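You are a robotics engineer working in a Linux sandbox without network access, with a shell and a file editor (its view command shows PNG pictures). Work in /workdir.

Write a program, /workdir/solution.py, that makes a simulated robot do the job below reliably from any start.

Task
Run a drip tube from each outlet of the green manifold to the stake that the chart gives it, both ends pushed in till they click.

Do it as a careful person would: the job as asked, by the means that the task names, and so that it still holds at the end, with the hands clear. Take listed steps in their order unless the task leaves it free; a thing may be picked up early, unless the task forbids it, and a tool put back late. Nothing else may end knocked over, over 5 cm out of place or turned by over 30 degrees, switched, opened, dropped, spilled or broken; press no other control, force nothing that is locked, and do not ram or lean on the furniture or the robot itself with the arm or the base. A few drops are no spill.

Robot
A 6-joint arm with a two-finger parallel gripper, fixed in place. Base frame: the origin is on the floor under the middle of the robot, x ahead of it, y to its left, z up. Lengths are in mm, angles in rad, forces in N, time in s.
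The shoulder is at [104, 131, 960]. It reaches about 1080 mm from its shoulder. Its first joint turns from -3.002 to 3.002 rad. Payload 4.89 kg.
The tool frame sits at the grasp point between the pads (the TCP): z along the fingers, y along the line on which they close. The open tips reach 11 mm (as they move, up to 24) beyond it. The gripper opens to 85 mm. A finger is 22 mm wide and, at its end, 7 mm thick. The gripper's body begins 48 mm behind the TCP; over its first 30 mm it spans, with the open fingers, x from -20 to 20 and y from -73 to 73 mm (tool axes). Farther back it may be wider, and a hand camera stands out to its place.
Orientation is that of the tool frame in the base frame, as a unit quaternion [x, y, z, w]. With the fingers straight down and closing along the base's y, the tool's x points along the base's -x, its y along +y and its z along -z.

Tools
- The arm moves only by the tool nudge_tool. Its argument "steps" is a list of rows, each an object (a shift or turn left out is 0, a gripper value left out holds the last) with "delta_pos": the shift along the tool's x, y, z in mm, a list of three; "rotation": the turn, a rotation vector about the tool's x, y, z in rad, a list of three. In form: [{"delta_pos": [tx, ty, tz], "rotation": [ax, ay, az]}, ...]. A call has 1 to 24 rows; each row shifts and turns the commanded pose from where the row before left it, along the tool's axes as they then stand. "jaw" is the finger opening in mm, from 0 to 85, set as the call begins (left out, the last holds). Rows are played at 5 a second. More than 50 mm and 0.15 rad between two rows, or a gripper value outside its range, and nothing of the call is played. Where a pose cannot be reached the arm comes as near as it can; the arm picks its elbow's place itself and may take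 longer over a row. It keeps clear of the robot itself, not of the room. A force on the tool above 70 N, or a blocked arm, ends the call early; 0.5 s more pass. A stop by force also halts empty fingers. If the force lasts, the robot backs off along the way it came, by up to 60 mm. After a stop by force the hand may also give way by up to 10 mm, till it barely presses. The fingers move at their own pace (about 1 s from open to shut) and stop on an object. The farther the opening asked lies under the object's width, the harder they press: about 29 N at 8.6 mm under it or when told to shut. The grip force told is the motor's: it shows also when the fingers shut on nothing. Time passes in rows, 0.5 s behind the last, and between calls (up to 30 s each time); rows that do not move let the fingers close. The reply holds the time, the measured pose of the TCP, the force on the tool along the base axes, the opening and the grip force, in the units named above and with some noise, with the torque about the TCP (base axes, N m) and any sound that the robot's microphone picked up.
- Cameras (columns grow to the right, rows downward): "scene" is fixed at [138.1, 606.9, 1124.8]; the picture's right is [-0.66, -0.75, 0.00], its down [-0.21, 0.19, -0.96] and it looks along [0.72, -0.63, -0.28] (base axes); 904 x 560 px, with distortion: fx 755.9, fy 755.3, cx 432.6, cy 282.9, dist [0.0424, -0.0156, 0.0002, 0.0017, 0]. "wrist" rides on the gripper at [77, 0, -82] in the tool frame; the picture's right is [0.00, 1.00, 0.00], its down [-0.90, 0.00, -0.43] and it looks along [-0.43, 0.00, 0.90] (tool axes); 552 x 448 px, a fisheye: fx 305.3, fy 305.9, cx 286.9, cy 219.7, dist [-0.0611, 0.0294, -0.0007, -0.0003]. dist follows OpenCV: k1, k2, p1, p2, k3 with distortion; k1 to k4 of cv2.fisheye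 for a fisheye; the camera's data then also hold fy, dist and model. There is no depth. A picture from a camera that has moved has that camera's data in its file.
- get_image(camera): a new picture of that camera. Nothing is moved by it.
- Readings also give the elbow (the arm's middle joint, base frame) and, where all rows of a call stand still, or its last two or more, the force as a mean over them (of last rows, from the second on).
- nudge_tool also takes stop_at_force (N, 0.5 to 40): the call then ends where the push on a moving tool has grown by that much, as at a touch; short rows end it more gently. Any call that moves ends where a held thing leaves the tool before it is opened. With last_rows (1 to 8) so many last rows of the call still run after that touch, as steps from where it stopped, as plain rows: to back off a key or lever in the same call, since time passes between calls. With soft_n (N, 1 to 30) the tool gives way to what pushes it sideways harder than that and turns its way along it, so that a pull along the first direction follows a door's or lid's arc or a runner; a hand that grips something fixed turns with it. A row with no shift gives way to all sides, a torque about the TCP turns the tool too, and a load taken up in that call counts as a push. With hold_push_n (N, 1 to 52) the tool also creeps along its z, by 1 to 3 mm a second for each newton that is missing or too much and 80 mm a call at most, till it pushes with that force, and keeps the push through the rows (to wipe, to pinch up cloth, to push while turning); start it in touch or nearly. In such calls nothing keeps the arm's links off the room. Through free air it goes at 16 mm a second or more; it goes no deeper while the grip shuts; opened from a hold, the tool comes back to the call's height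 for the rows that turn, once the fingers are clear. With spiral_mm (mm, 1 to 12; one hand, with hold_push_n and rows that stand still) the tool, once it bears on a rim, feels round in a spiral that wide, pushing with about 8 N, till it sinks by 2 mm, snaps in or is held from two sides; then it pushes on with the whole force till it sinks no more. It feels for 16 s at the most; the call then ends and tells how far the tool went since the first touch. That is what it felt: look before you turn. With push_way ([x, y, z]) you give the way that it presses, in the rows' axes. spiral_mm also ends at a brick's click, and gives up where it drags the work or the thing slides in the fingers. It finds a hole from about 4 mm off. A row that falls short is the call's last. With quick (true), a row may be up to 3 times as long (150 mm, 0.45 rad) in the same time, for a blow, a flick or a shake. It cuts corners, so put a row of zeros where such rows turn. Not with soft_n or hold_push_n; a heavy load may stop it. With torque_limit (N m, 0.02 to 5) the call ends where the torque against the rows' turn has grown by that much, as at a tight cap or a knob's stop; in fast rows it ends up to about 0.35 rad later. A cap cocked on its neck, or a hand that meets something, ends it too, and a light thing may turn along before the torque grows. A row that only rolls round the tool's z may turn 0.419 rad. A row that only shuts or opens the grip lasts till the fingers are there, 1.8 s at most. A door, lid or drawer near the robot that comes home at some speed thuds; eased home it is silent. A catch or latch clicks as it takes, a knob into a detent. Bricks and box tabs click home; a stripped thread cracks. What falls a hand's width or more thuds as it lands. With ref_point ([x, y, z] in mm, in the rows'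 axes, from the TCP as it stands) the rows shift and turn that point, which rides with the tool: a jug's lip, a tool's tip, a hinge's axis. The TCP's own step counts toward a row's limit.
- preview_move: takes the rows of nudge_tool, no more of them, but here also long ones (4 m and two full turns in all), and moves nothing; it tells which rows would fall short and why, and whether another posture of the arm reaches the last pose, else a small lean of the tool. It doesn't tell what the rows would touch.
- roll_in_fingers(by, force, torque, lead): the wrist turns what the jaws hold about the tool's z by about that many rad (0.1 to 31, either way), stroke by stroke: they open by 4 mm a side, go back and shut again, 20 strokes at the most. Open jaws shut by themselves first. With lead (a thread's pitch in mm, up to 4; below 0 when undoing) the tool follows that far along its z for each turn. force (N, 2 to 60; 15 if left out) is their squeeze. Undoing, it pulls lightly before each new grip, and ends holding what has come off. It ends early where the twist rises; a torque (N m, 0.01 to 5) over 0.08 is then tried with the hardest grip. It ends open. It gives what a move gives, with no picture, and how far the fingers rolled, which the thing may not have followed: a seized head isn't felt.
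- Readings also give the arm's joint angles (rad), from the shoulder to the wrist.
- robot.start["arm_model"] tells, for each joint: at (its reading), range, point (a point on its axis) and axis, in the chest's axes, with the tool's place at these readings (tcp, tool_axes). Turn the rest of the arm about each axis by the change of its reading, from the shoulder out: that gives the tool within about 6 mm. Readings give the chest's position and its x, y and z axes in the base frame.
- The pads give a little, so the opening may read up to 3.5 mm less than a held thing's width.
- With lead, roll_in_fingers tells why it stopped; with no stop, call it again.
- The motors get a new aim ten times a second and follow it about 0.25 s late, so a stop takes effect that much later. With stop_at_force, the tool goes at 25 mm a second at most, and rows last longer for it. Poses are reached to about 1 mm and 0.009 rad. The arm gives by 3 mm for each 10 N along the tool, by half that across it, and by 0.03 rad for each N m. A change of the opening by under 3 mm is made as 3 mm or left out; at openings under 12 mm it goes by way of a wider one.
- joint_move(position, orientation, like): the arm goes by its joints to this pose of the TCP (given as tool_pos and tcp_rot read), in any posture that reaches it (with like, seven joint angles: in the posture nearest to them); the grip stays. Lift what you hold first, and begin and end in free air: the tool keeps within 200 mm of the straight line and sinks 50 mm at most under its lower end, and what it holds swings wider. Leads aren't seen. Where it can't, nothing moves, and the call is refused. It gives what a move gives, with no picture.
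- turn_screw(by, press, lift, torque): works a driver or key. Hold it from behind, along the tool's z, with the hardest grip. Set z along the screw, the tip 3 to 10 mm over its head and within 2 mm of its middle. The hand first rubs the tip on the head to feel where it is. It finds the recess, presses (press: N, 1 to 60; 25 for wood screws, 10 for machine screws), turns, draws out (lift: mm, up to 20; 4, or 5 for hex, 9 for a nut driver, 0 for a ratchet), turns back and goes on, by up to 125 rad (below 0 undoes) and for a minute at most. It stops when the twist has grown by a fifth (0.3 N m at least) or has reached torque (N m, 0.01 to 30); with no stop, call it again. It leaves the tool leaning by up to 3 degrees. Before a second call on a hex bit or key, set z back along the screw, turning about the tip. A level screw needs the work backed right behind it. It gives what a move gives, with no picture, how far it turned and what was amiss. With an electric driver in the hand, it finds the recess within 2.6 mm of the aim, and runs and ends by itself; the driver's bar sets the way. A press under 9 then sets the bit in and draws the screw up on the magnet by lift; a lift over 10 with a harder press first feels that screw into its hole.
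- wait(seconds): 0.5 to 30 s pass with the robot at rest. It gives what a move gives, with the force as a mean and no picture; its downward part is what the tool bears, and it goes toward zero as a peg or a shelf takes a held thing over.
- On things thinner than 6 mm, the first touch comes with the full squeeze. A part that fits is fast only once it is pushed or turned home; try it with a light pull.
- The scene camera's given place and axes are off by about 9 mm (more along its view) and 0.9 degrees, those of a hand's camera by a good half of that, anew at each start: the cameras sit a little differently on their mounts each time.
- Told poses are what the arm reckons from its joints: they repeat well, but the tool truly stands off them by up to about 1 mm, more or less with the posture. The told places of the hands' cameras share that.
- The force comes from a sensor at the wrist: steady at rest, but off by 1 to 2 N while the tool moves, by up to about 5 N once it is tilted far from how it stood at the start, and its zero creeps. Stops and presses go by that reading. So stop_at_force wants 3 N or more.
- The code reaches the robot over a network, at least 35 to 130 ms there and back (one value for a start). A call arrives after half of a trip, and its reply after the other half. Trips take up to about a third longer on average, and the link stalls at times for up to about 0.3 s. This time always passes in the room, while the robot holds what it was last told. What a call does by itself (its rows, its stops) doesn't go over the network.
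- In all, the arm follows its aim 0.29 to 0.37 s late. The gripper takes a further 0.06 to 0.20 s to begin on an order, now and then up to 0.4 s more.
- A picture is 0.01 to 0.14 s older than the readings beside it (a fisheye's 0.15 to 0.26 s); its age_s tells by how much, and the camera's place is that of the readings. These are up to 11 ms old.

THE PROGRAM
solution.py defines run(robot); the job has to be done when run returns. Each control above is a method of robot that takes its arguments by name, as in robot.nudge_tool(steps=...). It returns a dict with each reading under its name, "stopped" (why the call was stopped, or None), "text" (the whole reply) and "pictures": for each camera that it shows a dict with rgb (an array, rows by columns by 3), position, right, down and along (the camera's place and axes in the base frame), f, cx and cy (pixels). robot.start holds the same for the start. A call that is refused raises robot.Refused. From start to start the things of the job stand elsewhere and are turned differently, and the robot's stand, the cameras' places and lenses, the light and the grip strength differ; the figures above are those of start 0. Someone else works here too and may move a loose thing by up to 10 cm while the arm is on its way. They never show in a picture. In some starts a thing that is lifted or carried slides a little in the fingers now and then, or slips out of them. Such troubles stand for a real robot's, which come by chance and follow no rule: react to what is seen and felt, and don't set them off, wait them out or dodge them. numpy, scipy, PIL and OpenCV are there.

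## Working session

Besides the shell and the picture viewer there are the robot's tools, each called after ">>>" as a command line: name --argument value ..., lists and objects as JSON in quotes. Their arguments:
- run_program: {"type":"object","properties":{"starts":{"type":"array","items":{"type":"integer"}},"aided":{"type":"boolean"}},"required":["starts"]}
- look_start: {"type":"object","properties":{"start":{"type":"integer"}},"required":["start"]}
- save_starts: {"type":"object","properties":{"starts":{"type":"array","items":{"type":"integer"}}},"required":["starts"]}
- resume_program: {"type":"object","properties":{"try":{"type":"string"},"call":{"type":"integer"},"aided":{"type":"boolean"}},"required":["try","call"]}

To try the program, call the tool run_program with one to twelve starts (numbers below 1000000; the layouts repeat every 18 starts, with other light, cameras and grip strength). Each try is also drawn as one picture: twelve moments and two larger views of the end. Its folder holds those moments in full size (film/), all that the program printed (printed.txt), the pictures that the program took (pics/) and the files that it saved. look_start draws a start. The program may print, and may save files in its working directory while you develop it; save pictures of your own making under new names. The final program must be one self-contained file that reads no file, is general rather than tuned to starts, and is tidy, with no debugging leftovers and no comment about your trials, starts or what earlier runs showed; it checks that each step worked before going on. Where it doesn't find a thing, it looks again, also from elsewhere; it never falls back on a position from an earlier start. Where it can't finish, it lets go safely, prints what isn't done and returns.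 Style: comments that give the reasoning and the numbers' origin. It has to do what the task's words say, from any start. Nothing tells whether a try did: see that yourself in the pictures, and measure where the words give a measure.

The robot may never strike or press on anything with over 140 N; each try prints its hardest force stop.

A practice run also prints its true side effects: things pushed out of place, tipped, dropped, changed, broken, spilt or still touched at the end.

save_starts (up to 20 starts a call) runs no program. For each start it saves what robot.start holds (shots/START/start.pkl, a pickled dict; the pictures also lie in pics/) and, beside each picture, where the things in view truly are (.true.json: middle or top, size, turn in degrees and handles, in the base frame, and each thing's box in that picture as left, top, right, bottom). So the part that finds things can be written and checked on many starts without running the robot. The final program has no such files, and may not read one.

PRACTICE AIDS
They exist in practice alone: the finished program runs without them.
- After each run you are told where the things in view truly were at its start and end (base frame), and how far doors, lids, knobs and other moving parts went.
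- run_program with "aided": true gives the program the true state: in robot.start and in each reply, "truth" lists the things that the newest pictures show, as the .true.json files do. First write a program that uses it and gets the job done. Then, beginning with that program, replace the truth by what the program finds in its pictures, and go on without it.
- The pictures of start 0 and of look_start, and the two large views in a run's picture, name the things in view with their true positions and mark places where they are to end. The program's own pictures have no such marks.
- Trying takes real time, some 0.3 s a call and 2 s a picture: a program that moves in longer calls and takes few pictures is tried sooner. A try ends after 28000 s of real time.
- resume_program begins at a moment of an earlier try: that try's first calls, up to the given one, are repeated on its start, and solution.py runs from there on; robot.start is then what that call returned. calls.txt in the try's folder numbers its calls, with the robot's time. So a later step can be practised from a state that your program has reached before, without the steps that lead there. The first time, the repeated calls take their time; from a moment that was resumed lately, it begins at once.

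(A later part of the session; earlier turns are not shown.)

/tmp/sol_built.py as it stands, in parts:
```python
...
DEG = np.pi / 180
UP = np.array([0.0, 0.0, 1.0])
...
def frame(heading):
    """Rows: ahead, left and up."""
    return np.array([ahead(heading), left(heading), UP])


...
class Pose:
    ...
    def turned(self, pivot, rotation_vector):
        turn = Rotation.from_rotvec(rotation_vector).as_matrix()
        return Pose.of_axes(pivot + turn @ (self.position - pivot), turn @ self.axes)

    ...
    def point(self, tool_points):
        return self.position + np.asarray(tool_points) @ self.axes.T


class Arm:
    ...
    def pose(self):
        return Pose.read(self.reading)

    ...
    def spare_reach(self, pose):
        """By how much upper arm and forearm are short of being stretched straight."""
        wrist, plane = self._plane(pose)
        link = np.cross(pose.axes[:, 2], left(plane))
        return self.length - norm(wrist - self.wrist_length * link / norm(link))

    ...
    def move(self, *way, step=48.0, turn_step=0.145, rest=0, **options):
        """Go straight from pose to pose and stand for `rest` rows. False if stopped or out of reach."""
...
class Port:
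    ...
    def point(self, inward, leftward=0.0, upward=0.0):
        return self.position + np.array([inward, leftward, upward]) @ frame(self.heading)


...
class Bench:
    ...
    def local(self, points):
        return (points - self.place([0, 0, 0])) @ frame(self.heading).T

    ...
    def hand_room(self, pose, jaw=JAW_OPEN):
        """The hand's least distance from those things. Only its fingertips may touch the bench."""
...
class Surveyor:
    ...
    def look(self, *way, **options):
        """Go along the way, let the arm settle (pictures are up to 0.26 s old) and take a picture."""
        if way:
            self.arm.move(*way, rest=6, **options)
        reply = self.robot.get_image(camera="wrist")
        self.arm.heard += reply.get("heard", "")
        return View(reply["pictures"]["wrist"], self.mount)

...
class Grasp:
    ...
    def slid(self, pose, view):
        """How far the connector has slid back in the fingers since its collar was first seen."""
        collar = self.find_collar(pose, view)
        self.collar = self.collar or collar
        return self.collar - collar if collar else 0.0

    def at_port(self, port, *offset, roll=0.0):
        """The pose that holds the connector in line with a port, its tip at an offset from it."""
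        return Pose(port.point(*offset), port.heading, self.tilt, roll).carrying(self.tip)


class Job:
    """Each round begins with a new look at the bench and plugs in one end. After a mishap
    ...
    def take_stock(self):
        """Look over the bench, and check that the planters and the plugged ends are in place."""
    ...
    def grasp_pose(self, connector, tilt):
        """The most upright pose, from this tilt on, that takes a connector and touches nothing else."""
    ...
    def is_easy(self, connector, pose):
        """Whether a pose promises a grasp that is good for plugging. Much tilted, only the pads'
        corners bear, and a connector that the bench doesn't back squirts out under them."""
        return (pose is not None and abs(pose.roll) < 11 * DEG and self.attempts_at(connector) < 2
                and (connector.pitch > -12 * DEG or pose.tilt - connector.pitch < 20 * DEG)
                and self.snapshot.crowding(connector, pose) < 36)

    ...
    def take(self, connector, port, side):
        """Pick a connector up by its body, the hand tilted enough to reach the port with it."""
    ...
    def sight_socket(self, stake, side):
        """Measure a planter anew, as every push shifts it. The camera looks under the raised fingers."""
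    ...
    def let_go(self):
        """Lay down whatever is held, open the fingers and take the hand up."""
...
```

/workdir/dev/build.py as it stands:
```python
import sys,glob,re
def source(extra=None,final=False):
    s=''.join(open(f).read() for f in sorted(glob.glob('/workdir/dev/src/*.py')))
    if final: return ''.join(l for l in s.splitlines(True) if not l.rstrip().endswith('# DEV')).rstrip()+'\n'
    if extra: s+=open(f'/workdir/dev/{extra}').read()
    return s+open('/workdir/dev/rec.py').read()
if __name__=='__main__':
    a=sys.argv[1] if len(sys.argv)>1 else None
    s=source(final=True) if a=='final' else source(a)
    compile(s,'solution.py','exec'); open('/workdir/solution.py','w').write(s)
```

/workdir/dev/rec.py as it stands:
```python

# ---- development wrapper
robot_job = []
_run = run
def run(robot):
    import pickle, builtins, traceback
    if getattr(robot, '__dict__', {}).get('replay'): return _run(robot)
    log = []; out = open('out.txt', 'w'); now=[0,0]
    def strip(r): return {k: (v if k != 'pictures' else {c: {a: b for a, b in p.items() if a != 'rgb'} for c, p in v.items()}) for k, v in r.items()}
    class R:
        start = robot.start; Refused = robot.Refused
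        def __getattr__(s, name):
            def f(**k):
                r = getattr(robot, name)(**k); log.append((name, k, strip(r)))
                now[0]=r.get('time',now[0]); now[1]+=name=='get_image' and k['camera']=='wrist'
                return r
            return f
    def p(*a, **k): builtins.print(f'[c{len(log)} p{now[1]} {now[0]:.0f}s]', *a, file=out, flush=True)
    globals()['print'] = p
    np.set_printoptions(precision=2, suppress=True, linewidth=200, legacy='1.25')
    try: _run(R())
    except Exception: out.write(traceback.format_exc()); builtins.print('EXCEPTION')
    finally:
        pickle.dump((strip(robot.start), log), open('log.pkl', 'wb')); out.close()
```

```bash
cd /workdir/dev && cat > exp_fric.py <<'E'

def _rounds(self):
    arm=self.arm
    for idx in (5,2):
        self.take_stock(); port=self.bench.stakes[idx]; side=-1
        c=min((c for c in self.snapshot.loose if self.is_easy(c,self.grasp_pose(c,10*DEG)) and c.match>.85),key=lambda c:self.bench.local(c.position)[1])
        try:
            self.take(c,port,side); self.sight_socket(port,side)
        except Trouble as t: print(t); self.let_go(); continue
        g=self.grasp; axes=frame(port.heading); aim=np.zeros(3)
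        self.eyes.look(g.at_port(port,-17,0,30),g.at_port(port,-15),step=15); idle=arm.force; arm.heard=''
        arm.move(g.at_port(port,-3),step=4); st=dict(f=0,tip=0); out=[]
        rolls=[r for r in np.arange(-20,21,2)*DEG if r==0 or (arm.spare_reach(g.at_port(port,35,roll=r))>3 and self.bench.hand_room(g.at_port(port,8,roll=r))>3)]
        def go(d,step,tw=False,down=0):
            aim[0]+=d
            arm.move(*(g.at_port(port,*aim,roll=r) for r in ((rolls[0],0,rolls[-1],0) if tw else (0,))),turn_step=.06,step=48 if tw else step,rest=3)
            st['tip']=(arm.pose.point(g.tip)-port.position)@axes[0]; F=axes@(idle-arm.force); st['f']=F[0]
            aim[1:]-=np.clip(.15*(F[1:]+[0,down]),-.7,.7)*(st['tip']>3)
            out.append(f"{'t' if tw else ''}{st['tip']:.1f}:{F[0]:.1f}"+(f"/{F[2]:.0f}" if down else '')+('!' if 'snap' in arm.heard else '')); arm.heard=''
        def show(n): v=self.eyes.look(); print('X',idx,n,' '.join(out),'slid',g.slid(arm.pose,v)); out.clear()
        while st['f']<3.5 and st['tip']<7: go(.8,.25)
        for k in range(26):
            if st['tip']>8.5: break
            go(np.clip(.3*(4.5+.45*k-st['f']),-.5,.7),.25,True)
        show('twist')
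        t0=st['tip']
        for k in range(9):
            if st['f']<20: go(1,.25)
        show('slow')
        if idx==2:
            for k in range(3): go(2,48)
            show('fast')
            for k in range(4): go(1,.25)
            show('slow')
            for k in range(7): go(.7,.25,down=7)
            show('down')
        aim[0]-=.3*st['f']; arm.move(g.at_port(port,*aim)); self.grasp=None; self.let_go()
Job.do_rounds=_rounds
E
python3 build.py exp_fric.py
```

```text
(no output)
```

>>> run_program --starts '[19,20,2,11]'

```text
start 19: the program ran to its end; ended at 400 s after 185 calls; force stops 0; side effects: none; picture: runs/036_start19/film.png
truly, at the start (base frame, mm): drip tube middle [589.0, 97.0, 735.0]; tube connector middle [649.0, 301.0, 739.0], turned -38.0 degrees; tube connector middle [648.0, -115.0, 739.0], turned -146.0 degrees; drip tube middle [782.0, 197.0, 735.0]; tube connector middle [701.0, 413.0, 738.0], turned 99.0 degrees; tube connector middle [862.0, -20.0, 738.0], turned -176.0 degrees; drip tube middle [709.0, 58.0, 735.0]; tube connector middle [668.0, 283.0, 738.0], turned 0.0 degrees; tube connector middle [736.0, -169.0, 738.0], turned -168.0 degrees; drip tube middle [764.0, 89.0, 735.0]; tube connector middle [710.0, 312.0, 738.0], turned 47.0 degrees; tube connector middle [781.0, -140.0, 738.0], turned 103.0 degrees; drip tube middle [796.0, -19.0, 735.0]; tube connector middle [778.0, 212.0, 744.0], turned 81.0 degrees; tube connector middle [814.0, -249.0, 738.0], turned 77.0 degrees; drip tube middle [783.0, 65.0, 741.0]
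truly, at the end (base frame, mm): drip tube middle [589.0, 97.0, 735.0]; tube connector middle [649.0, 301.0, 739.0], turned -38.0 degrees; tube connector middle [648.0, -115.0, 739.0], turned -146.0 degrees; drip tube middle [782.0, 197.0, 735.0]; tube connector middle [701.0, 413.0, 738.0], turned 172.0 degrees; tube connector middle [862.0, -20.0, 738.0], turned 174.0 degrees; drip tube middle [745.0, 22.0, 769.0]; tube connector middle [675.0, 226.0, 739.0], turned -5.0 degrees; tube connector middle [895.0, -109.0, 834.0], turned -94.0 degrees; drip tube middle [763.0, 89.0, 735.0]; tube connector middle [710.0, 312.0, 738.0], turned 133.0 degrees; tube connector middle [782.0, -140.0, 739.0], turned 7.0 degrees; drip tube middle [796.0, -113.0, 765.0]; tube connector middle [778.0, 105.0, 739.0], turned 5.0 degrees; tube connector middle [897.0, -253.0, 834.0], turned 160.0 degrees; drip tube middle [786.0, -7.0, 741.0]

start 20: the program ran to its end; ended at 319 s after 166 calls; force stops 0; side effects: none; picture: runs/036_start20/film.png
truly, at the start (base frame, mm): drip tube middle [644.0, -141.0, 735.0]; tube connector middle [626.0, 87.0, 737.0], turned -172.0 degrees; tube connector middle [675.0, -370.0, 737.0], turned 3.0 degrees; drip tube middle [631.0, -57.0, 734.0]; tube connector middle [572.0, 162.0, 737.0], turned -168.0 degrees; tube connector middle [619.0, -283.0, 737.0], turned 143.0 degrees; drip tube middle [728.0, -147.0, 735.0]; tube connector middle [669.0, 72.0, 737.0], turned -141.0 degrees; tube connector middle [720.0, -372.0, 737.0], turned -14.0 degrees; drip tube middle [715.0, 21.0, 734.0]; tube connector middle [721.0, 252.0, 737.0], turned 33.0 degrees; tube connector middle [710.0, -210.0, 737.0], turned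 80.0 degrees; drip tube middle [741.0, -35.0, 736.0]; tube connector middle [768.0, 193.0, 737.0], turned 172.0 degrees; tube connector middle [765.0, -259.0, 737.0], turned 16.0 degrees; drip tube middle [761.0, 50.0, 735.0]
truly, at the end (base frame, mm): drip tube middle [684.0, -251.0, 765.0]; tube connector middle [657.0, -40.0, 737.0], turned -12.0 degrees; tube connector middle [821.0, -381.0, 832.0], turned 99.0 degrees; drip tube middle [662.0, -122.0, 765.0]; tube connector middle [583.0, 81.0, 737.0], turned 9.0 degrees; tube connector middle [819.0, -238.0, 832.0], turned 153.0 degrees; drip tube middle [728.0, -147.0, 735.0]; tube connector middle [669.0, 72.0, 737.0], turned -141.0 degrees; tube connector middle [720.0, -372.0, 737.0], turned -14.0 degrees; drip tube middle [715.0, 21.0, 734.0]; tube connector middle [721.0, 252.0, 737.0], turned 33.0 degrees; tube connector middle [710.0, -210.0, 737.0], turned 80.0 degrees; drip tube middle [741.0, -35.0, 736.0]; tube connector middle [768.0, 193.0, 737.0], turned 172.0 degrees; tube connector middle [765.0, -259.0, 737.0], turned 16.0 degrees; drip tube middle [761.0, 50.0, 735.0]

start 2: the program ran to its end; ended at 377 s after 180 calls; force stops 0; side effects: none; picture: runs/036_start2/film.png
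truly, at the start (base frame, mm): drip tube middle [643.0, -141.0, 735.0]; tube connector middle [624.0, 87.0, 737.0], turned -172.0 degrees; tube connector middle [675.0, -370.0, 737.0], turned 2.0 degrees; drip tube middle [631.0, -57.0, 734.0]; tube connector middle [574.0, 162.0, 737.0], turned -170.0 degrees; tube connector middle [619.0, -283.0, 737.0], turned 147.0 degrees; drip tube middle [729.0, -147.0, 735.0]; tube connector middle [668.0, 73.0, 737.0], turned -141.0 degrees; tube connector middle [738.0, -374.0, 737.0], turned -4.0 degrees; drip tube middle [715.0, 21.0, 734.0]; tube connector middle [721.0, 252.0, 737.0], turned 35.0 degrees; tube connector middle [710.0, -210.0, 737.0], turned 82.0 degrees; drip tube middle [741.0, -35.0, 736.0]; tube connector middle [768.0, 193.0, 737.0], turned 172.0 degrees; tube connector middle [761.0, -261.0, 737.0], turned 13.0 degrees; drip tube middle [761.0, 50.0, 735.0]
truly, at the end (base frame, mm): drip tube middle [683.0, -251.0, 766.0]; tube connector middle [657.0, -41.0, 737.0], turned -12.0 degrees; tube connector middle [820.0, -381.0, 832.0], turned 95.0 degrees; drip tube middle [663.0, -119.0, 766.0]; tube connector middle [583.0, 84.0, 737.0], turned 8.0 degrees; tube connector middle [819.0, -237.0, 832.0], turned 161.0 degrees; drip tube middle [729.0, -147.0, 735.0]; tube connector middle [668.0, 73.0, 737.0], turned -141.0 degrees; tube connector middle [738.0, -374.0, 737.0], turned -4.0 degrees; drip tube middle [715.0, 21.0, 734.0]; tube connector middle [721.0, 252.0, 737.0], turned 35.0 degrees; tube connector middle [710.0, -210.0, 737.0], turned 82.0 degrees; drip tube middle [741.0, -35.0, 736.0]; tube connector middle [768.0, 193.0, 737.0], turned 172.0 degrees; tube connector middle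 [761.0, -261.0, 737.0], turned 13.0 degrees; drip tube middle [761.0, 50.0, 735.0]

start 11: the program ran to its end; ended at 399 s after 191 calls; force stops 0; side effects: none; picture: runs/036_start11/film.png
truly, at the start (base frame, mm): drip tube middle [662.0, 102.0, 736.0]; tube connector middle [612.0, 325.0, 739.0], turned -163.0 degrees; tube connector middle [655.0, -125.0, 739.0], turned -4.0 degrees; drip tube middle [700.0, 99.0, 736.0]; tube connector middle [720.0, 327.0, 739.0], turned 0.0 degrees; tube connector middle [670.0, -127.0, 739.0], turned 4.0 degrees; drip tube middle [729.0, -48.0, 736.0]; tube connector middle [731.0, 180.0, 739.0], turned -12.0 degrees; tube connector middle [774.0, -273.0, 739.0], turned -163.0 degrees; drip tube middle [770.0, 102.0, 738.0]; tube connector middle [817.0, 325.0, 740.0], turned -109.0 degrees; tube connector middle [737.0, -120.0, 739.0], turned 22.0 degrees; drip tube middle [828.0, 38.0, 736.0]; tube connector middle [805.0, 268.0, 739.0], turned 48.0 degrees; tube connector middle [855.0, -191.0, 739.0], turned 118.0 degrees; drip tube middle [834.0, 152.0, 737.0]
truly, at the end (base frame, mm): drip tube middle [662.0, 102.0, 736.0]; tube connector middle [612.0, 325.0, 739.0], turned -163.0 degrees; tube connector middle [655.0, -125.0, 739.0], turned -4.0 degrees; drip tube middle [700.0, 99.0, 736.0]; tube connector middle [720.0, 327.0, 739.0], turned 0.0 degrees; tube connector middle [670.0, -127.0, 739.0], turned 4.0 degrees; drip tube middle [766.0, -124.0, 769.0]; tube connector middle [724.0, 85.0, 740.0], turned -5.0 degrees; tube connector middle [910.0, -248.0, 834.0], turned -107.0 degrees; drip tube middle [751.0, 29.0, 736.0]; tube connector middle [823.0, 247.0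, 741.0], turned -163.0 degrees; tube connector middle [729.0, -197.0, 739.0], turned 21.0 degrees; drip tube middle [828.0, 38.0, 736.0]; tube connector middle [804.0, 268.0, 739.0], turned 31.0 degrees; tube connector middle [855.0, -192.0, 739.0], turned 179.0 degrees; drip tube middle [806.0, 33.0, 765.0]
```

```bash
cd /workdir/runs; for d in 036_*; do echo $d; grep -E '\] (X|planter|the )|Error' $d/out.txt | cut -c1-420; done
```

```text
036_start11
[c60 p26 104s] planter [0.4+0.1j 0.5+0.2j 0.5-0.j ] 0.0
[c92 p28 193s] X 5 twist 0.4:0.5 0.4:0.5 1.7:1.9 2.5:3.1 3.0:2.6 3.4:4.5 t3.8:5.0 t5.0:0.1 t5.5:0.2 t5.9:-0.0 t6.3:3.0 t6.9:3.8 t7.3:4.7 t7.4:5.6 t7.8:5.9 t8.1:7.9 t10.2:3.1 slid 0.0
[c102 p29 213s] X 5 slow 10.2:5.9 10.6:6.9! 11.6:6.9 12.1:7.0 12.2:13.3 12.6:13.9 12.9:13.9 13.5:14.9 15.1:14.4 slid 0.0
[c132 p38 266s] planter [0.5-1.5j 1.6-1.4j] 0.9
[c160 p40 346s] X 2 twist -0.0:0.6 0.7:0.1 2.1:1.4 2.9:1.4 3.0:2.7 3.5:3.8 t5.5:-0.3 t5.9:0.3 t6.5:1.3 t6.9:3.7 t7.4:3.1 t7.7:5.7 t7.9:5.0 t8.2:5.2 t10.0:2.9 slid 0.25
[c170 p41 366s] X 2 slow 10.0:6.1 10.5:6.5 11.9:6.7! 12.6:7.2 12.5:10.7 12.6:15.5 13.0:16.7 13.5:15.9 14.6:16.5 slid 0.0
[c174 p42 370s] X 2 fast 17.2:16.3 22.5:4.8 24.5:4.7 slid 0.0
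[c179 p43 379s] X 2 slow 24.8:5.6 26.2:5.8 27.3:5.9 28.2:5.8 slid 0.0
[c187 p44 394s] X 2 down 28.2:5.9/-0 29.8:5.7/-0 29.8:5.7/-0 30.3:5.8/-2 31.3:5.7/-2 31.8:5.6/-3 33.2:5.0/-2 slid 0.0
036_start19
[c61 p26 110s] planter [-0.1+0.j  -0.3-0.1j -0.3-0.1j] -0.1
[c89 p28 192s] X 5 twist 0.1:0.4 0.1:0.5 1.4:0.4 2.4:1.3 2.8:2.4 3.9:3.6 t4.9:3.8 t5.4:4.2 t6.3:0.2 t6.5:0.7 t7.0:0.4 t7.4:0.7 t8.0:4.0 t8.4:4.1 t8.8:6.4 slid 0.5
[c99 p29 213s] X 5 slow 8.8:8.5 8.8:10.2 9.3:12.0 12.1:7.1! 13.3:7.3 13.4:11.2 13.4:11.2 13.4:14.3 14.2:15.8 slid 0.25
[c128 p38 269s] planter [0.6-0.6j 0.9-0.4j] 0.3
[c154 p40 345s] X 2 twist -0.5:0.4 0.8:0.2 1.6:0.3 2.5:1.1 3.0:2.3 3.8:3.8 t4.9:4.0 t5.6:0.1 t5.8:0.2 t6.4:0.9 t7.2:0.6 t7.5:3.8 t7.8:3.2 t8.5:5.4 slid 0.75
[c164 p41 366s] X 2 slow 8.5:8.0 8.7:12.0 9.0:13.2 11.5:6.7! 12.7:6.8 13.2:8.2 13.2:11.2 13.1:15.9 14.0:15.6 slid 0.75
[c168 p42 371s] X 2 fast 16.2:16.2 17.7:16.2 23.5:6.8 slid 0.5
[c173 p43 380s] X 2 slow 23.5:4.7 24.5:7.2 25.2:6.8 27.1:5.7 slid 1.0
[c181 p44 395s] X 2 down 27.2:7.4/0 27.2:7.3/0 28.6:8.5/-1 28.7:8.1/-1 29.9:8.4/-3 30.3:9.0/-4 31.5:9.2/-4 slid 0.5
036_start2
[c61 p26 112s] planter [-0. +0.1j -0.2+0.1j -0. +0.1j] -0.0
[c86 p28 182s] X 5 twist 0.2:-0.3 1.2:-0.1 1.2:-0.3 2.3:1.8 2.8:2.4 3.7:3.2 4.3:4.5 t5.4:0.4 t6.0:-0.1 t6.5:0.5 t7.4:0.7 t7.9:4.6 t8.1:5.0 t9.0:6.0 slid -0.5
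[c96 p29 202s] X 5 slow 9.1:7.5 10.0:7.1 10.0:6.7 11.9:6.9! 12.6:7.9 13.1:9.6 13.2:10.3 14.9:10.1 15.9:10.1 slid -0.25
[c126 p38 260s] planter [1.1-2.j  2. -1.6j] 0.7
[c149 p40 324s] X 2 twist 0.2:0.6 1.5:0.3 1.3:0.6 2.3:1.1 3.1:2.8 3.4:3.3 4.5:4.9 t5.8:0.3 t6.3:0.3 t6.8:0.1 t7.5:4.0 t8.2:4.7 t8.5:4.4 slid 0.5
[c159 p41 344s] X 2 slow 8.5:7.3 9.1:9.7 9.5:9.9 10.2:10.0 11.6:9.6 12.8:9.7 13.7:9.5! 14.8:9.3 15.4:11.0 slid 0.5
[c163 p42 349s] X 2 fast 19.8:5.5 21.3:4.2 23.8:4.5 slid 0.5
[c168 p43 358s] X 2 slow 24.3:5.0 25.3:4.8 25.7:4.5 27.2:4.6 slid 0.25
[c176 p44 373s] X 2 down 28.2:4.7/-0 28.5:5.0/-0 29.1:5.2/-2 29.5:5.1/-2 30.8:5.2/-4 31.0:5.7/-4 31.9:5.9/-4 slid 0.25
036_start20
[c61 p26 109s] planter [-0.3-0.2j -0.2-0.1j -0.5-0.1j] -0.1
[c77 p28 146s] X 5 twist -0.7:0.4 0.2:-0.0 1.4:-0.2 2.4:-0.3 3.5:0.1 4.3:0.8 5.0:1.6 5.4:2.3 6.4:3.2 7.7:2.8 t8.6:-0.0 slid -0.25
[c87 p29 166s] X 5 slow 8.7:2.9 9.4:5.2 10.3:5.6 11.4:5.9 12.3:5.7 13.4:5.9 14.6:5.2 15.1:4.8 16.3:5.1 slid -0.5
[c117 p38 222s] planter [2.3-2.5j 4.7-2.j ] 2.0
[c135 p40 264s] X 2 twist -0.1:0.5 1.1:0.7 2.0:0.3 2.8:0.8 3.5:2.4 4.5:1.6 5.0:3.0 5.4:3.4 6.9:1.0 7.1:3.0 t8.3:-0.0 t8.9:3.7 slid 0.5
[c145 p41 285s] X 2 slow 8.9:3.6 9.8:5.3 12.2:1.1 12.8:1.5 13.7:1.3 15.4:1.2 16.4:1.0 16.9:0.9 17.8:1.1 slid 0.75
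[c149 p42 289s] X 2 fast 19.7:1.1 22.2:1.4 24.0:1.8 slid 0.5
[c154 p43 299s] X 2 slow 24.7:1.7 25.5:1.6 26.9:1.8 27.7:1.4 slid 0.75
[c162 p44 314s] X 2 down 28.7:0.4/0 29.5:0.1/-2 30.1:2.4/-5 30.1:2.4/-5 30.9:2.4/-5 32.3:2.9/-7 32.3:2.9/-7 slid 0.75
```

```bash
cd /workdir/dev && ls exp* && grep -l -i -E "yaw|rock|wiggle" exp* ; cat > exp_rock.py <<'E'

def _rounds(self):
    arm=self.arm
    for idx in (2,5):
        self.take_stock(); port=self.bench.stakes[idx]; side=-1
        c=min((c for c in self.snapshot.loose if self.is_easy(c,self.grasp_pose(c,10*DEG)) and c.match>.85),key=lambda c:self.bench.local(c.position)[1])
        try:
            self.take(c,port,side); self.sight_socket(port,side)
        except Trouble as t: print(t); self.let_go(); continue
        g=self.grasp; axes=frame(port.heading); aim=np.zeros(3)
        self.eyes.look(g.at_port(port,-17,0,30),g.at_port(port,-15),step=15); idle=arm.force; arm.heard=''
        arm.move(g.at_port(port,-3),step=4); st=dict(f=0,tip=0); out=[]
        rolls=[r for r in np.arange(-20,21,2)*DEG if r==0 or (arm.spare_reach(g.at_port(port,25,roll=r))>3 and self.bench.hand_room(g.at_port(port,8,roll=r))>3)]
        def go(d,step,tw=''):
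            aim[0]+=d; P=g.at_port(port,*aim); piv=P.point(g.tip-2.5*g.axis)
            way=[P]
            if tw=='t': way=[g.at_port(port,*aim,roll=r) for r in (rolls[0],0,rolls[-1],0)]
            if tw=='y': way=[P.turned(piv,a*DEG*UP) for a in (7,0,-7,0)*2]
            arm.move(*way,turn_step=.065,step=48 if tw else step,rest=3)
            st['tip']=(arm.pose.point(g.tip)-port.position)@axes[0]; F=axes@(idle-arm.force); st['f']=F[0]
            aim[1:]-=np.clip(.15*(F[1:]),-.7,.7)*(st['tip']>3)
            out.append(f"{tw}{st['tip']:.1f}:{F[0]:.1f}"+('!' if 'snap' in arm.heard else '')); arm.heard=''
        def show(n): v=self.eyes.look(); print('X',idx,n,' '.join(out),'slid',g.slid(arm.pose,v),arm.reading['grip_force']); out.clear()
        while st['f']<2.5 and st['tip']<5: go(.8,.25)
        for k in range(26):
            if st['tip']>7.5: break
            go(np.clip(.3*(3.5+.5*k-st['f']),-.5,.7),.25,'t' if idx==2 and k<7 else 'y')
        show('first')
        for k in range(10):
            if st['tip']>12.5: break
            go(np.clip(.3*(5+.7*k-st['f']),-.5,.7),.25,'y')
        show('second')
        if idx==5:
            for k in range(9):
                if st['f']<20 and st['tip']<16: go(1,.25)
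            show('slow')
        aim[0]-=.3*st['f']; arm.move(g.at_port(port,*aim)); self.grasp=None; self.let_go()
Job.do_rounds=_rounds
E
python3 build.py exp_rock.py
```

```text
exp_anchor.py
exp_back.py
exp_down.py
exp_fric.py
exp_hold.py
exp_lay.py
exp_plug.py
exp_probe.py
exp_slide.py
exp_sq.py
exp_sq2.py
exp_sq3.py
exp_survey.py
```

>>> run_program --starts '[19,20,47,50]'

```text
start 19: the program ran to its end; ended at 405 s after 166 calls; force stops 0; side effects: none; picture: runs/037_start19/film.png
truly, at the start (base frame, mm): drip tube middle [589.0, 97.0, 735.0]; tube connector middle [649.0, 301.0, 739.0], turned -38.0 degrees; tube connector middle [648.0, -115.0, 739.0], turned -146.0 degrees; drip tube middle [782.0, 197.0, 735.0]; tube connector middle [701.0, 413.0, 738.0], turned 99.0 degrees; tube connector middle [862.0, -20.0, 738.0], turned -176.0 degrees; drip tube middle [709.0, 58.0, 735.0]; tube connector middle [668.0, 283.0, 738.0], turned 0.0 degrees; tube connector middle [736.0, -169.0, 738.0], turned -168.0 degrees; drip tube middle [764.0, 89.0, 735.0]; tube connector middle [710.0, 312.0, 738.0], turned 47.0 degrees; tube connector middle [781.0, -140.0, 738.0], turned 103.0 degrees; drip tube middle [796.0, -19.0, 735.0]; tube connector middle [778.0, 212.0, 744.0], turned 81.0 degrees; tube connector middle [814.0, -249.0, 738.0], turned 77.0 degrees; drip tube middle [783.0, 65.0, 741.0]
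truly, at the end (base frame, mm): drip tube middle [589.0, 97.0, 735.0]; tube connector middle [649.0, 301.0, 739.0], turned -38.0 degrees; tube connector middle [648.0, -115.0, 739.0], turned -146.0 degrees; drip tube middle [782.0, 197.0, 735.0]; tube connector middle [701.0, 413.0, 738.0], turned 170.0 degrees; tube connector middle [862.0, -20.0, 738.0], turned 171.0 degrees; drip tube middle [750.0, -126.0, 769.0]; tube connector middle [693.0, 83.0, 739.0], turned -6.0 degrees; tube connector middle [892.0, -258.0, 834.0], turned -88.0 degrees; drip tube middle [761.0, 89.0, 735.0]; tube connector middle [709.0, 313.0, 738.0], turned 50.0 degrees; tube connector middle [781.0, -140.0, 739.0], turned 69.0 degrees; drip tube middle [789.0, 8.0, 759.0]; tube connector middle [763.0, 221.0, 739.0], turned 14.0 degrees; tube connector middle [872.0, -116.0, 833.0], turned 159.0 degrees; drip tube middle [778.0, 74.0, 740.0]

start 20: the program ran to its end; ended at 335 s after 151 calls; force stops 0; side effects: none; picture: runs/037_start20/film.png
truly, at the start (base frame, mm): drip tube middle [644.0, -141.0, 735.0]; tube connector middle [626.0, 87.0, 737.0], turned -172.0 degrees; tube connector middle [675.0, -370.0, 737.0], turned 3.0 degrees; drip tube middle [631.0, -57.0, 734.0]; tube connector middle [572.0, 162.0, 737.0], turned -168.0 degrees; tube connector middle [619.0, -283.0, 737.0], turned 143.0 degrees; drip tube middle [728.0, -147.0, 735.0]; tube connector middle [669.0, 72.0, 737.0], turned -141.0 degrees; tube connector middle [720.0, -372.0, 737.0], turned -14.0 degrees; drip tube middle [715.0, 21.0, 734.0]; tube connector middle [721.0, 252.0, 737.0], turned 33.0 degrees; tube connector middle [710.0, -210.0, 737.0], turned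 80.0 degrees; drip tube middle [741.0, -35.0, 736.0]; tube connector middle [768.0, 193.0, 737.0], turned 172.0 degrees; tube connector middle [765.0, -259.0, 737.0], turned 16.0 degrees; drip tube middle [761.0, 50.0, 735.0]
truly, at the end (base frame, mm): drip tube middle [657.0, -115.0, 764.0]; tube connector middle [623.0, 94.0, 737.0], turned -15.0 degrees; tube connector middle [798.0, -237.0, 832.0], turned 102.0 degrees; drip tube middle [631.0, -57.0, 734.0]; tube connector middle [573.0, 162.0, 737.0], turned -163.0 degrees; tube connector middle [619.0, -283.0, 737.0], turned 26.0 degrees; drip tube middle [685.0, -249.0, 766.0]; tube connector middle [666.0, -35.0, 737.0], turned -8.0 degrees; tube connector middle [808.0, -381.0, 832.0], turned 92.0 degrees; drip tube middle [715.0, 21.0, 734.0]; tube connector middle [721.0, 252.0, 737.0], turned 35.0 degrees; tube connector middle [710.0, -210.0, 737.0], turned 71.0 degrees; drip tube middle [742.0, -36.0, 734.0]; tube connector middle [767.0, 193.0, 737.0], turned 165.0 degrees; tube connector middle [759.0, -262.0, 737.0], turned 34.0 degrees; drip tube middle [761.0, 50.0, 735.0]

start 47: the program ran to its end; ended at 461 s after 175 calls; force stops 0; side effects: none; picture: runs/037_start47/film.png
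truly, at the start (base frame, mm): drip tube middle [661.0, 103.0, 736.0]; tube connector middle [620.0, 329.0, 739.0], turned -169.0 degrees; tube connector middle [655.0, -126.0, 739.0], turned 1.0 degrees; drip tube middle [699.0, 98.0, 736.0]; tube connector middle [719.0, 327.0, 739.0], turned 8.0 degrees; tube connector middle [678.0, -131.0, 739.0], turned 26.0 degrees; drip tube middle [729.0, -48.0, 736.0]; tube connector middle [731.0, 181.0, 739.0], turned -10.0 degrees; tube connector middle [768.0, -274.0, 739.0], turned -168.0 degrees; drip tube middle [770.0, 102.0, 738.0]; tube connector middle [818.0, 325.0, 740.0], turned -112.0 degrees; tube connector middle [738.0, -121.0, 739.0], turned 20.0 degrees; drip tube middle [828.0, 38.0, 736.0]; tube connector middle [805.0, 268.0, 739.0], turned 49.0 degrees; tube connector middle [855.0, -191.0, 739.0], turned 115.0 degrees; drip tube middle [830.0, 153.0, 737.0]
truly, at the end (base frame, mm): drip tube middle [661.0, 103.0, 736.0]; tube connector middle [620.0, 329.0, 739.0], turned -169.0 degrees; tube connector middle [655.0, -126.0, 739.0], turned 1.0 degrees; drip tube middle [698.0, 98.0, 736.0]; tube connector middle [719.0, 327.0, 739.0], turned 0.0 degrees; tube connector middle [678.0, -131.0, 739.0], turned 52.0 degrees; drip tube middle [738.0, -2.0, 765.0]; tube connector middle [729.0, 204.0, 740.0], turned -17.0 degrees; tube connector middle [873.0, -109.0, 834.0], turned -112.0 degrees; drip tube middle [793.0, -119.0, 766.0]; tube connector middle [809.0, 94.0, 739.0], turned -16.0 degrees; tube connector middle [900.0, -251.0, 834.0], turned 106.0 degrees; drip tube middle [828.0, 38.0, 736.0]; tube connector middle [805.0, 268.0, 739.0], turned 15.0 degrees; tube connector middle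 [855.0, -192.0, 739.0], turned 113.0 degrees; drip tube middle [829.0, 152.0, 737.0]

start 50: the program ran to its end; ended at 379 s after 156 calls; force stops 0; side effects: none; picture: runs/037_start50/film.png
truly, at the start (base frame, mm): drip tube middle [675.0, -57.0, 734.0]; tube connector middle [669.0, 167.0, 737.0], turned 17.0 degrees; tube connector middle [612.0, -276.0, 737.0], turned 157.0 degrees; drip tube middle [733.0, -8.0, 734.0]; tube connector middle [741.0, 223.0, 737.0], turned 18.0 degrees; tube connector middle [700.0, -236.0, 737.0], turned 163.0 degrees; drip tube middle [745.0, -221.0, 735.0]; tube connector middle [761.0, 9.0, 737.0], turned -40.0 degrees; tube connector middle [728.0, -452.0, 737.0], turned 172.0 degrees; drip tube middle [782.0, -58.0, 735.0]; tube connector middle [808.0, 171.0, 737.0], turned 167.0 degrees; tube connector middle [777.0, -288.0, 737.0], turned 2.0 degrees; drip tube middle [757.0, -122.0, 734.0]; tube connector middle [825.0, 97.0, 737.0], turned 144.0 degrees; tube connector middle [703.0, -343.0, 737.0], turned 166.0 degrees; drip tube middle [838.0, -70.0, 734.0]
truly, at the end (base frame, mm): drip tube middle [675.0, -57.0, 734.0]; tube connector middle [669.0, 167.0, 737.0], turned 17.0 degrees; tube connector middle [612.0, -276.0, 737.0], turned 157.0 degrees; drip tube middle [733.0, -8.0, 734.0]; tube connector middle [741.0, 223.0, 737.0], turned 171.0 degrees; tube connector middle [700.0, -236.0, 737.0], turned 146.0 degrees; drip tube middle [748.0, -154.0, 764.0]; tube connector middle [770.0, 56.0, 737.0], turned -16.0 degrees; tube connector middle [853.0, -290.0, 832.0], turned -123.0 degrees; drip tube middle [779.0, -59.0, 735.0]; tube connector middle [809.0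, 170.0, 737.0], turned 169.0 degrees; tube connector middle [779.0, -289.0, 737.0], turned 3.0 degrees; drip tube middle [753.0, -268.0, 765.0]; tube connector middle [782.0, -51.0, 737.0], turned -14.0 degrees; tube connector middle [832.0, -433.0, 832.0], turned -125.0 degrees; drip tube middle [838.0, -70.0, 734.0]
```

```bash
cd /workdir/runs; for d in 037_*; do echo $d; grep -E '\] (X|planter|the )|Error' $d/out.txt | cut -c1-420; done
```

```text
037_start19
[c61 p26 111s] planter [-0. -0.1j -0.2-0.j  -0.3+0.4j] -0.1
[c84 p28 178s] X 2 first -0.2:0.5 0.9:0.4 2.2:0.6 2.2:0.7 3.1:2.5 t3.7:1.4 t4.5:1.5 t5.1:4.1 t6.2:0.3 t6.9:0.7 t7.4:4.3 t7.8:4.4 slid -0.75 88.0
[c95 p29 223s] X 2 second y7.6:5.0 y7.5:4.6 y7.8:6.3 y7.9:6.0 y8.2:6.1 y8.4:8.1 y8.7:7.8 y9.1:10.0 y9.2:8.3 y9.7:10.4 slid -0.25 88.8
[c124 p38 280s] planter [-0.2+0.2j -0.2+0.3j] -0.0
[c141 p40 334s] X 5 first -0.2:0.6 0.8:0.5 2.1:0.5 2.5:1.1 3.2:3.1 y3.6:2.4 y4.3:1.4 y4.8:2.5 y6.0:0.4 y6.4:0.2 y7.1:2.8 y7.5:4.7 y7.8:4.5 slid 0.25 88.6
[c152 p41 380s] X 5 second y8.0:5.0 y8.1:6.1 y8.0:3.7 y8.6:6.3 y8.8:6.4 y9.1:8.9 y9.3:9.1 y9.4:8.9 y9.4:8.8 y9.7:10.2 slid 0.0 89.1
[c162 p42 401s] X 5 slow 9.7:11.1 10.3:13.3 13.9:6.5! 14.3:9.0 14.3:11.1 14.4:14.3 15.0:16.3 15.7:16.4 16.8:16.0 slid 0.5 87.8
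037_start20
[c61 p26 111s] planter [ 0.3-0.3j  0.1-0.1j -0. +0.2j] -0.1
[c80 p28 160s] X 2 first -0.1:0.3 0.8:0.4 1.8:0.2 2.6:1.0 3.3:1.6 3.9:2.4 4.4:3.2 t5.9:0.2 t6.5:-0.2 t7.4:-0.0 t8.0:-0.1 slid 0.25 20.5
[c88 p29 192s] X 2 second y8.0:3.2 y8.8:3.4 y9.6:4.0 y10.6:3.8 y11.3:3.8 y12.2:2.5 y12.8:4.1 slid 1.5 20.4
[c118 p38 249s] planter [2.1+1.7j 0.6+1.6j] -1.2
[c133 p40 290s] X 5 first -0.1:-0.2 0.7:0.1 1.8:0.3 2.6:0.6 3.6:0.7 4.6:1.3 5.1:1.9 y5.7:0.3 y7.0:0.3 y7.4:0.8 y8.0:1.0 slid 0.75 20.7
[c140 p41 317s] X 5 second y8.5:2.1 y9.6:1.6 y10.1:0.8 y11.2:0.6 y11.8:0.6 y12.7:0.2 slid 2.75 20.9
[c147 p42 331s] X 5 slow 12.7:3.1 13.0:5.4 13.6:5.3 14.5:5.4! 15.4:5.3 16.5:5.0 slid 2.75 20.9
037_start47
[c60 p26 112s] planter [-0. +0.2j -0.4+0.5j -0.5+0.9j] -0.1
[c87 p28 199s] X 2 first -0.1:0.1 0.9:0.3 1.5:1.5 1.8:3.1 t2.5:3.1 t2.6:4.3 t2.7:2.2 t3.4:3.7 t3.9:4.0 t5.1:-0.3 t5.6:0.3 y6.1:3.1 y6.7:4.8 y7.0:6.1 y7.4:6.6 y7.8:8.3 slid 0.0 75.2
[c98 p29 245s] X 2 second y7.6:6.7 y7.6:6.9 y7.5:5.7 y7.7:6.0 y8.0:9.1 y7.9:7.1 y8.0:7.5 y8.3:9.0 y8.8:10.5 y8.9:10.5 slid 0.25 74.4
[c127 p38 303s] planter [0.9-0.1j 0.9-0.2j] 0.0
[c150 p40 390s] X 5 first 0.2:0.7 0.6:2.5 0.6:5.1 y1.1:3.3 y1.0:2.8 y2.0:4.3 y2.1:4.3 y2.3:4.4 y2.6:4.4 y3.1:4.2 y3.6:4.3 y5.5:0.6 y5.6:1.5 y6.4:4.1 y6.6:4.9 y6.8:4.2 y7.1:6.5 y7.5:7.3 y7.7:6.2 slid -0.5 74.2
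[c161 p41 435s] X 5 second y7.6:8.0 y7.3:7.1 y7.2:6.3 y7.4:7.2 y7.5:7.1 y7.6:7.5 y7.9:6.4 y8.6:8.7 y9.0:9.4 y9.3:11.2 slid -0.5 74.7
[c171 p42 456s] X 5 slow 9.4:11.0 11.8:6.8! 13.0:6.9 13.1:10.7 13.1:10.6 13.4:14.4 13.9:15.4 14.7:15.5 16.1:16.2 slid -0.5 74.6
037_start50
[c60 p26 112s] planter [0.1-0.3j 0.3-0.6j 0.4-0.8j] 0.1
[c80 p28 168s] X 2 first -0.2:-0.0 0.7:0.2 1.6:0.5 2.9:1.8 3.3:2.4 3.9:3.1 t5.1:-0.3 t5.6:-0.6 t6.2:0.3 t7.1:0.5 t7.9:4.0 slid 0.5 96.1
[c90 p29 210s] X 2 second y7.5:4.2 y7.8:3.3 y8.3:5.9 y8.3:4.7 y8.9:6.0 y10.7:-0.4 y11.8:1.0! y12.4:-0.1 y13.1:0.4 slid 1.0 96.0
[c119 p38 265s] planter [ 0. +1.j  -0.4+1.1j] -0.3
[c136 p40 323s] X 5 first 0.4:0.1 0.4:0.1 2.0:2.0 2.3:2.5 y3.0:2.2 y3.4:2.3 y4.6:-1.0 y5.1:-0.8 y5.9:1.4 y6.4:2.4 y6.7:3.2 y7.4:5.0 y7.6:4.3 slid 0.0 95.4
[c145 p41 359s] X 5 second y7.9:4.6 y8.1:6.3 y8.0:4.9 y8.6:5.4 y9.1:5.4 y10.8:1.5 y11.7:2.4 y12.9:1.2! slid 0.5 95.5
[c152 p42 374s] X 5 slow 13.0:5.0 13.6:6.3 13.7:7.9 14.3:8.7 15.9:7.3 16.6:7.1 slid 0.5 95.4
```

```bash
cd /workdir/dev; wc -l src/*; cat src/10_head.py src/20_arm.py
```

```text
   83 src/10_head.py
  139 src/20_arm.py
  236 src/30_view.py
  146 src/40_connector.py
  191 src/50_bench.py
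  175 src/60_eyes.py
  554 src/70_job.py
 1524 total
"""Run a drip tube from each outlet of the manifold to the stake that the chart gives it.

Lengths are in mm, angles in rad and forces in N. Positions are in the base frame.
"""
import copy
import itertools

import cv2
import numpy as np
from scipy import ndimage
from scipy.optimize import least_squares, linear_sum_assignment
from scipy.spatial.transform import Rotation

DEG = np.pi / 180
UP = np.array([0.0, 0.0, 1.0])

# Nominal sizes of the parts, measured in pictures. They differ by some percent, so they
# only guide searches and set clearances; whatever has to fit is measured on the spot.
LINES = 6
OUTLET_PITCH, OUTLET_HEIGHT = 36.0, 40.0
STAKE_HALF = 13.0
TUBE_LENGTH = 428.0
# A connector along its axis, from the middle of its body: collar, body and barb.
COLLAR_END, BODY_HALF, BARB_TIP = -19.0, 11.0, 23.0
COLLAR_RADIUS, BODY_RADIUS, BARB_RADIUS, TUBE_RADIUS = 3.7, 6.5, 2.3, 2.5
BARB = BARB_TIP - BODY_HALF
# This deep in a hole, the barb is past the first of its two ridges and stays by itself.
FIRST_RIDGE = 5.8
# From the rear face of a connector that is in so far to the back of the stake's head.
SPAN = BODY_HALF + BARB_TIP - FIRST_RIDGE + 2 * STAKE_HALF

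# The hand, measured in pictures: where the nearly shut fingers end along the tool's z, half
# their width, and the opening with which a connector is taken. Opened to SPAN they are shorter.
FINGER_END, FINGER_HALF, JAW_OPEN, SPAN_FINGER_END = 23.4, 11.0, 22.0, 19.3
# Its outline at that opening: height over the fingertips, front x, rear x, half span along y.
HAND = np.array([(0, -11, 11, 19), (7, -11, 11, 24), (36, -11, 11, 25), (46, -14, 14, 43), (85, -19, 19, 64),
                 (101, -19, 19, 64), (103, -56, 100, 64), (150, -56, 100, 50)], float)
# The hand camera's place in the tool frame and its lean toward the fingers, from the robot's data.
CAMERA, CAMERA_LEAN = np.array([77.0, 0.0, -82.0]), np.arcsin(0.43)
# The arm gives this many mm for each N of a level push.
GIVE = 0.3
# With the TCP this high over the bench, the fingertips clear the stakes (115) and their plants.
TRAVEL_HEIGHT = 165.0
# A tube that hangs from the fingers ends this far under the TCP.
HANGING = TUBE_LENGTH + 57


class Trouble(Exception):
    """A step did not work out."""


def ahead(heading):
    """Level unit vector along a heading."""
    return np.array([np.cos(heading), np.sin(heading), 0.0])


def left(heading):
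    """Level unit vector to the left of a heading."""
    return ahead(heading + np.pi / 2)


def frame(heading):
    """Rows: ahead, left and up."""
    return np.array([ahead(heading), left(heading), UP])


def grid(*ranges):
    """All combinations of the values, as an array of points."""
    return np.stack(np.meshgrid(*ranges, indexing="ij"), -1).squeeze().astype(float)


def heading_of(vector):
    return np.arctan2(vector[1], vector[0])


def wrap(angle):
    return (angle + np.pi) % (2 * np.pi) - np.pi


def norm(vectors):
    return np.linalg.norm(vectors, axis=-1)


# ---------------------------------------------------------------------------- the arm

class Pose:
    """A pose of the tool. The hand faces along `heading`, its camera behind it; `tilt` swings
    the fingertips forward from straight down, and `roll` swings them to the left."""

    def __init__(self, position, heading, tilt=0.0, roll=0.0):
        self.position = np.array(position, float)
        self.heading, self.tilt, self.roll = heading, tilt, roll
        turn = Rotation.from_euler("ZXY", [heading, roll, -tilt])
        self.axes = turn.as_matrix() * [-1, 1, -1]

    @classmethod
    def of_axes(cls, position, axes):
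        heading, roll, back = Rotation.from_matrix(axes * [-1, 1, -1]).as_euler("ZXY")
        return cls(position, heading, -back, roll)

    @classmethod
    def read(cls, reading):
        return cls.of_axes(reading["tool_pos"], Rotation.from_quat(reading["tcp_rot"]).as_matrix())

    def turned(self, pivot, rotation_vector):
        turn = Rotation.from_rotvec(rotation_vector).as_matrix()
        return Pose.of_axes(pivot + turn @ (self.position - pivot), turn @ self.axes)

    def at(self, position):
        return Pose(position, self.heading, self.tilt, self.roll)

    def shifted(self, shift):
        return self.at(self.position + shift)

    def at_height(self, z):
        return self.at([*self.position[:2], z])

    def carrying(self, tool_point):
        """The pose that brings this point of the tool, not the TCP, to the position."""
        return self.shifted(-self.axes @ tool_point)

    def point(self, tool_points):
        return self.position + np.asarray(tool_points) @ self.axes.T


class Arm:
    """Turns poses into rows of nudge_tool. Rows count from the commanded pose, which no
    reading tells, so it is kept here as `aim`."""

    STILL = {"delta_pos": [0, 0, 0]}

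    def __init__(self, robot):
        self.robot = robot
        self.reading = robot.start
        self.aim = Pose.read(robot.start)
        self.heard = ""
        model = robot.start["arm_model"]
        point, axis = np.array(model["point"]), np.array(model["axis"])
        self.shoulder = point[0] + robot.start["chest position"]
        self.hand_length = (model["tcp"] - point[5]) @ axis[6]
        self.wrist_length = abs((point[6] - point[5]) @ axis[5])
        self.side_offset = (point[5] - point[0]) @ axis[1]
        self.length = norm(np.cross(point[[3, 4]] - point[[1, 3]], axis[1])).sum()
        self.turn_limit = model["range"][6][1]

    @property
    def pose(self):
        return Pose.read(self.reading)

    @property
    def opening(self):
        return self.reading["opening"]

    @property
    def force(self):
        return np.array(self.reading.get("mean force", self.reading["contact_force"]))

    def _plane(self, pose):
        """The wrist's middle as seen from the shoulder, and the heading of the arm's plane."""
        wrist = pose.position - self.hand_length * pose.axes[:, 2] - self.shoulder
        return wrist, heading_of(wrist) - np.arcsin(min(1, self.side_offset / norm(wrist[:2])))

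    def spare_reach(self, pose):
        """By how much upper arm and forearm are short of being stretched straight."""
        wrist, plane = self._plane(pose)
        link = np.cross(pose.axes[:, 2], left(plane))
        return self.length - norm(wrist - self.wrist_length * link / norm(link))

    def heading_toward(self, pose, side):
        """The pose's heading as near as the last joint allows. Pointing back at the robot, the hand
        keeps to the given side, since the way round by the other would coil a plugged tube."""
        plane = self._plane(pose)[1]
        turn = wrap(pose.heading - plane - side * 45 * DEG) + side * 45 * DEG
        return plane + np.clip(turn, 0.2 - self.turn_limit, self.turn_limit - 0.2)

    def _angles(self, pose):
        """Heading, tilt and roll, the heading counted so that the last joint stays in range."""
        plane = self._plane(pose)[1]
        limit = self.turn_limit - 0.05
        return np.array([plane + np.clip(wrap(pose.heading - plane), -limit, limit), pose.tilt, pose.roll])

    def move(self, *way, step=48.0, turn_step=0.145, rest=0, **options):
        """Go straight from pose to pose and stand for `rest` rows. False if stopped or out of reach."""
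        poses = [self.aim]
        for goal in way:
            start, a, b = poses[-1].position, self._angles(poses[-1]), self._angles(goal)
            turn = np.abs(b - a).sum()
            count = int(max(1, np.ceil(norm(goal.position - start) / step), np.ceil(turn / turn_step)))
            for t in np.arange(1, count + 1) / count:
                poses.append(Pose(start + t * (goal.position - start), *(a + t * (b - a))))
        rows = [{"delta_pos": ((q.position - p.position) @ p.axes).tolist(),
                 "rotation": Rotation.from_matrix(p.axes.T @ q.axes).as_rotvec().round(7).tolist()}
                for p, q in zip(poses, poses[1:])] + [self.STILL] * rest
        for first in range(0, len(rows), 24):
            self.reading = self.robot.nudge_tool(steps=rows[first:first + 24], **options)
            self.heard += self.reading.get("heard", "")
            self.aim = poses[min(first + 24, len(poses) - 1)]
            stopped = self.reading["stopped"]
            astray = "out of reach" in self.reading["text"] or not np.allclose(self.pose.axes, self.aim.axes, atol=0.1)
            if stopped or astray:
                turned = astray or "measured one" in stopped or not np.allclose(poses[0].axes, self.aim.axes, atol=1e-4)
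                self.aim = self.pose if turned else self.aim.at(self.pose.position)
                return False
        # Each pose is reached with a scatter under 1 mm, which is averaged; more is a real offset.
        error = self.pose.position - self.aim.position
        if "hold_push_n" in options:
            self.aim = self.aim.shifted(error)
        elif way and norm(self.force) < 4:
            self.aim = self.aim.shifted(error * (1.0 if norm(error) > 2.5 else 0.25))
        return True

    def glide(self, goal, rows, arch=0.0):
        """Go over an arch with a smooth start and stop, so that a hanging tube does not swing."""
        start, a, b = self.aim.position, self._angles(self.aim), self._angles(goal)
        return self.move(*(Pose(start + t * (goal.position - start) + 4 * t * (1 - t) * arch * UP, *(a + t * (b - a)))
                           for t in (1 - np.cos(np.linspace(0, np.pi, rows + 1)[1:])) / 2))

    def grip(self, jaw):
        """Set the opening and wait for the fingers, which take 5 rows from open to shut."""
        self.move(rest=2 + int(abs(self.opening - jaw) / 17), jaw=jaw)
```

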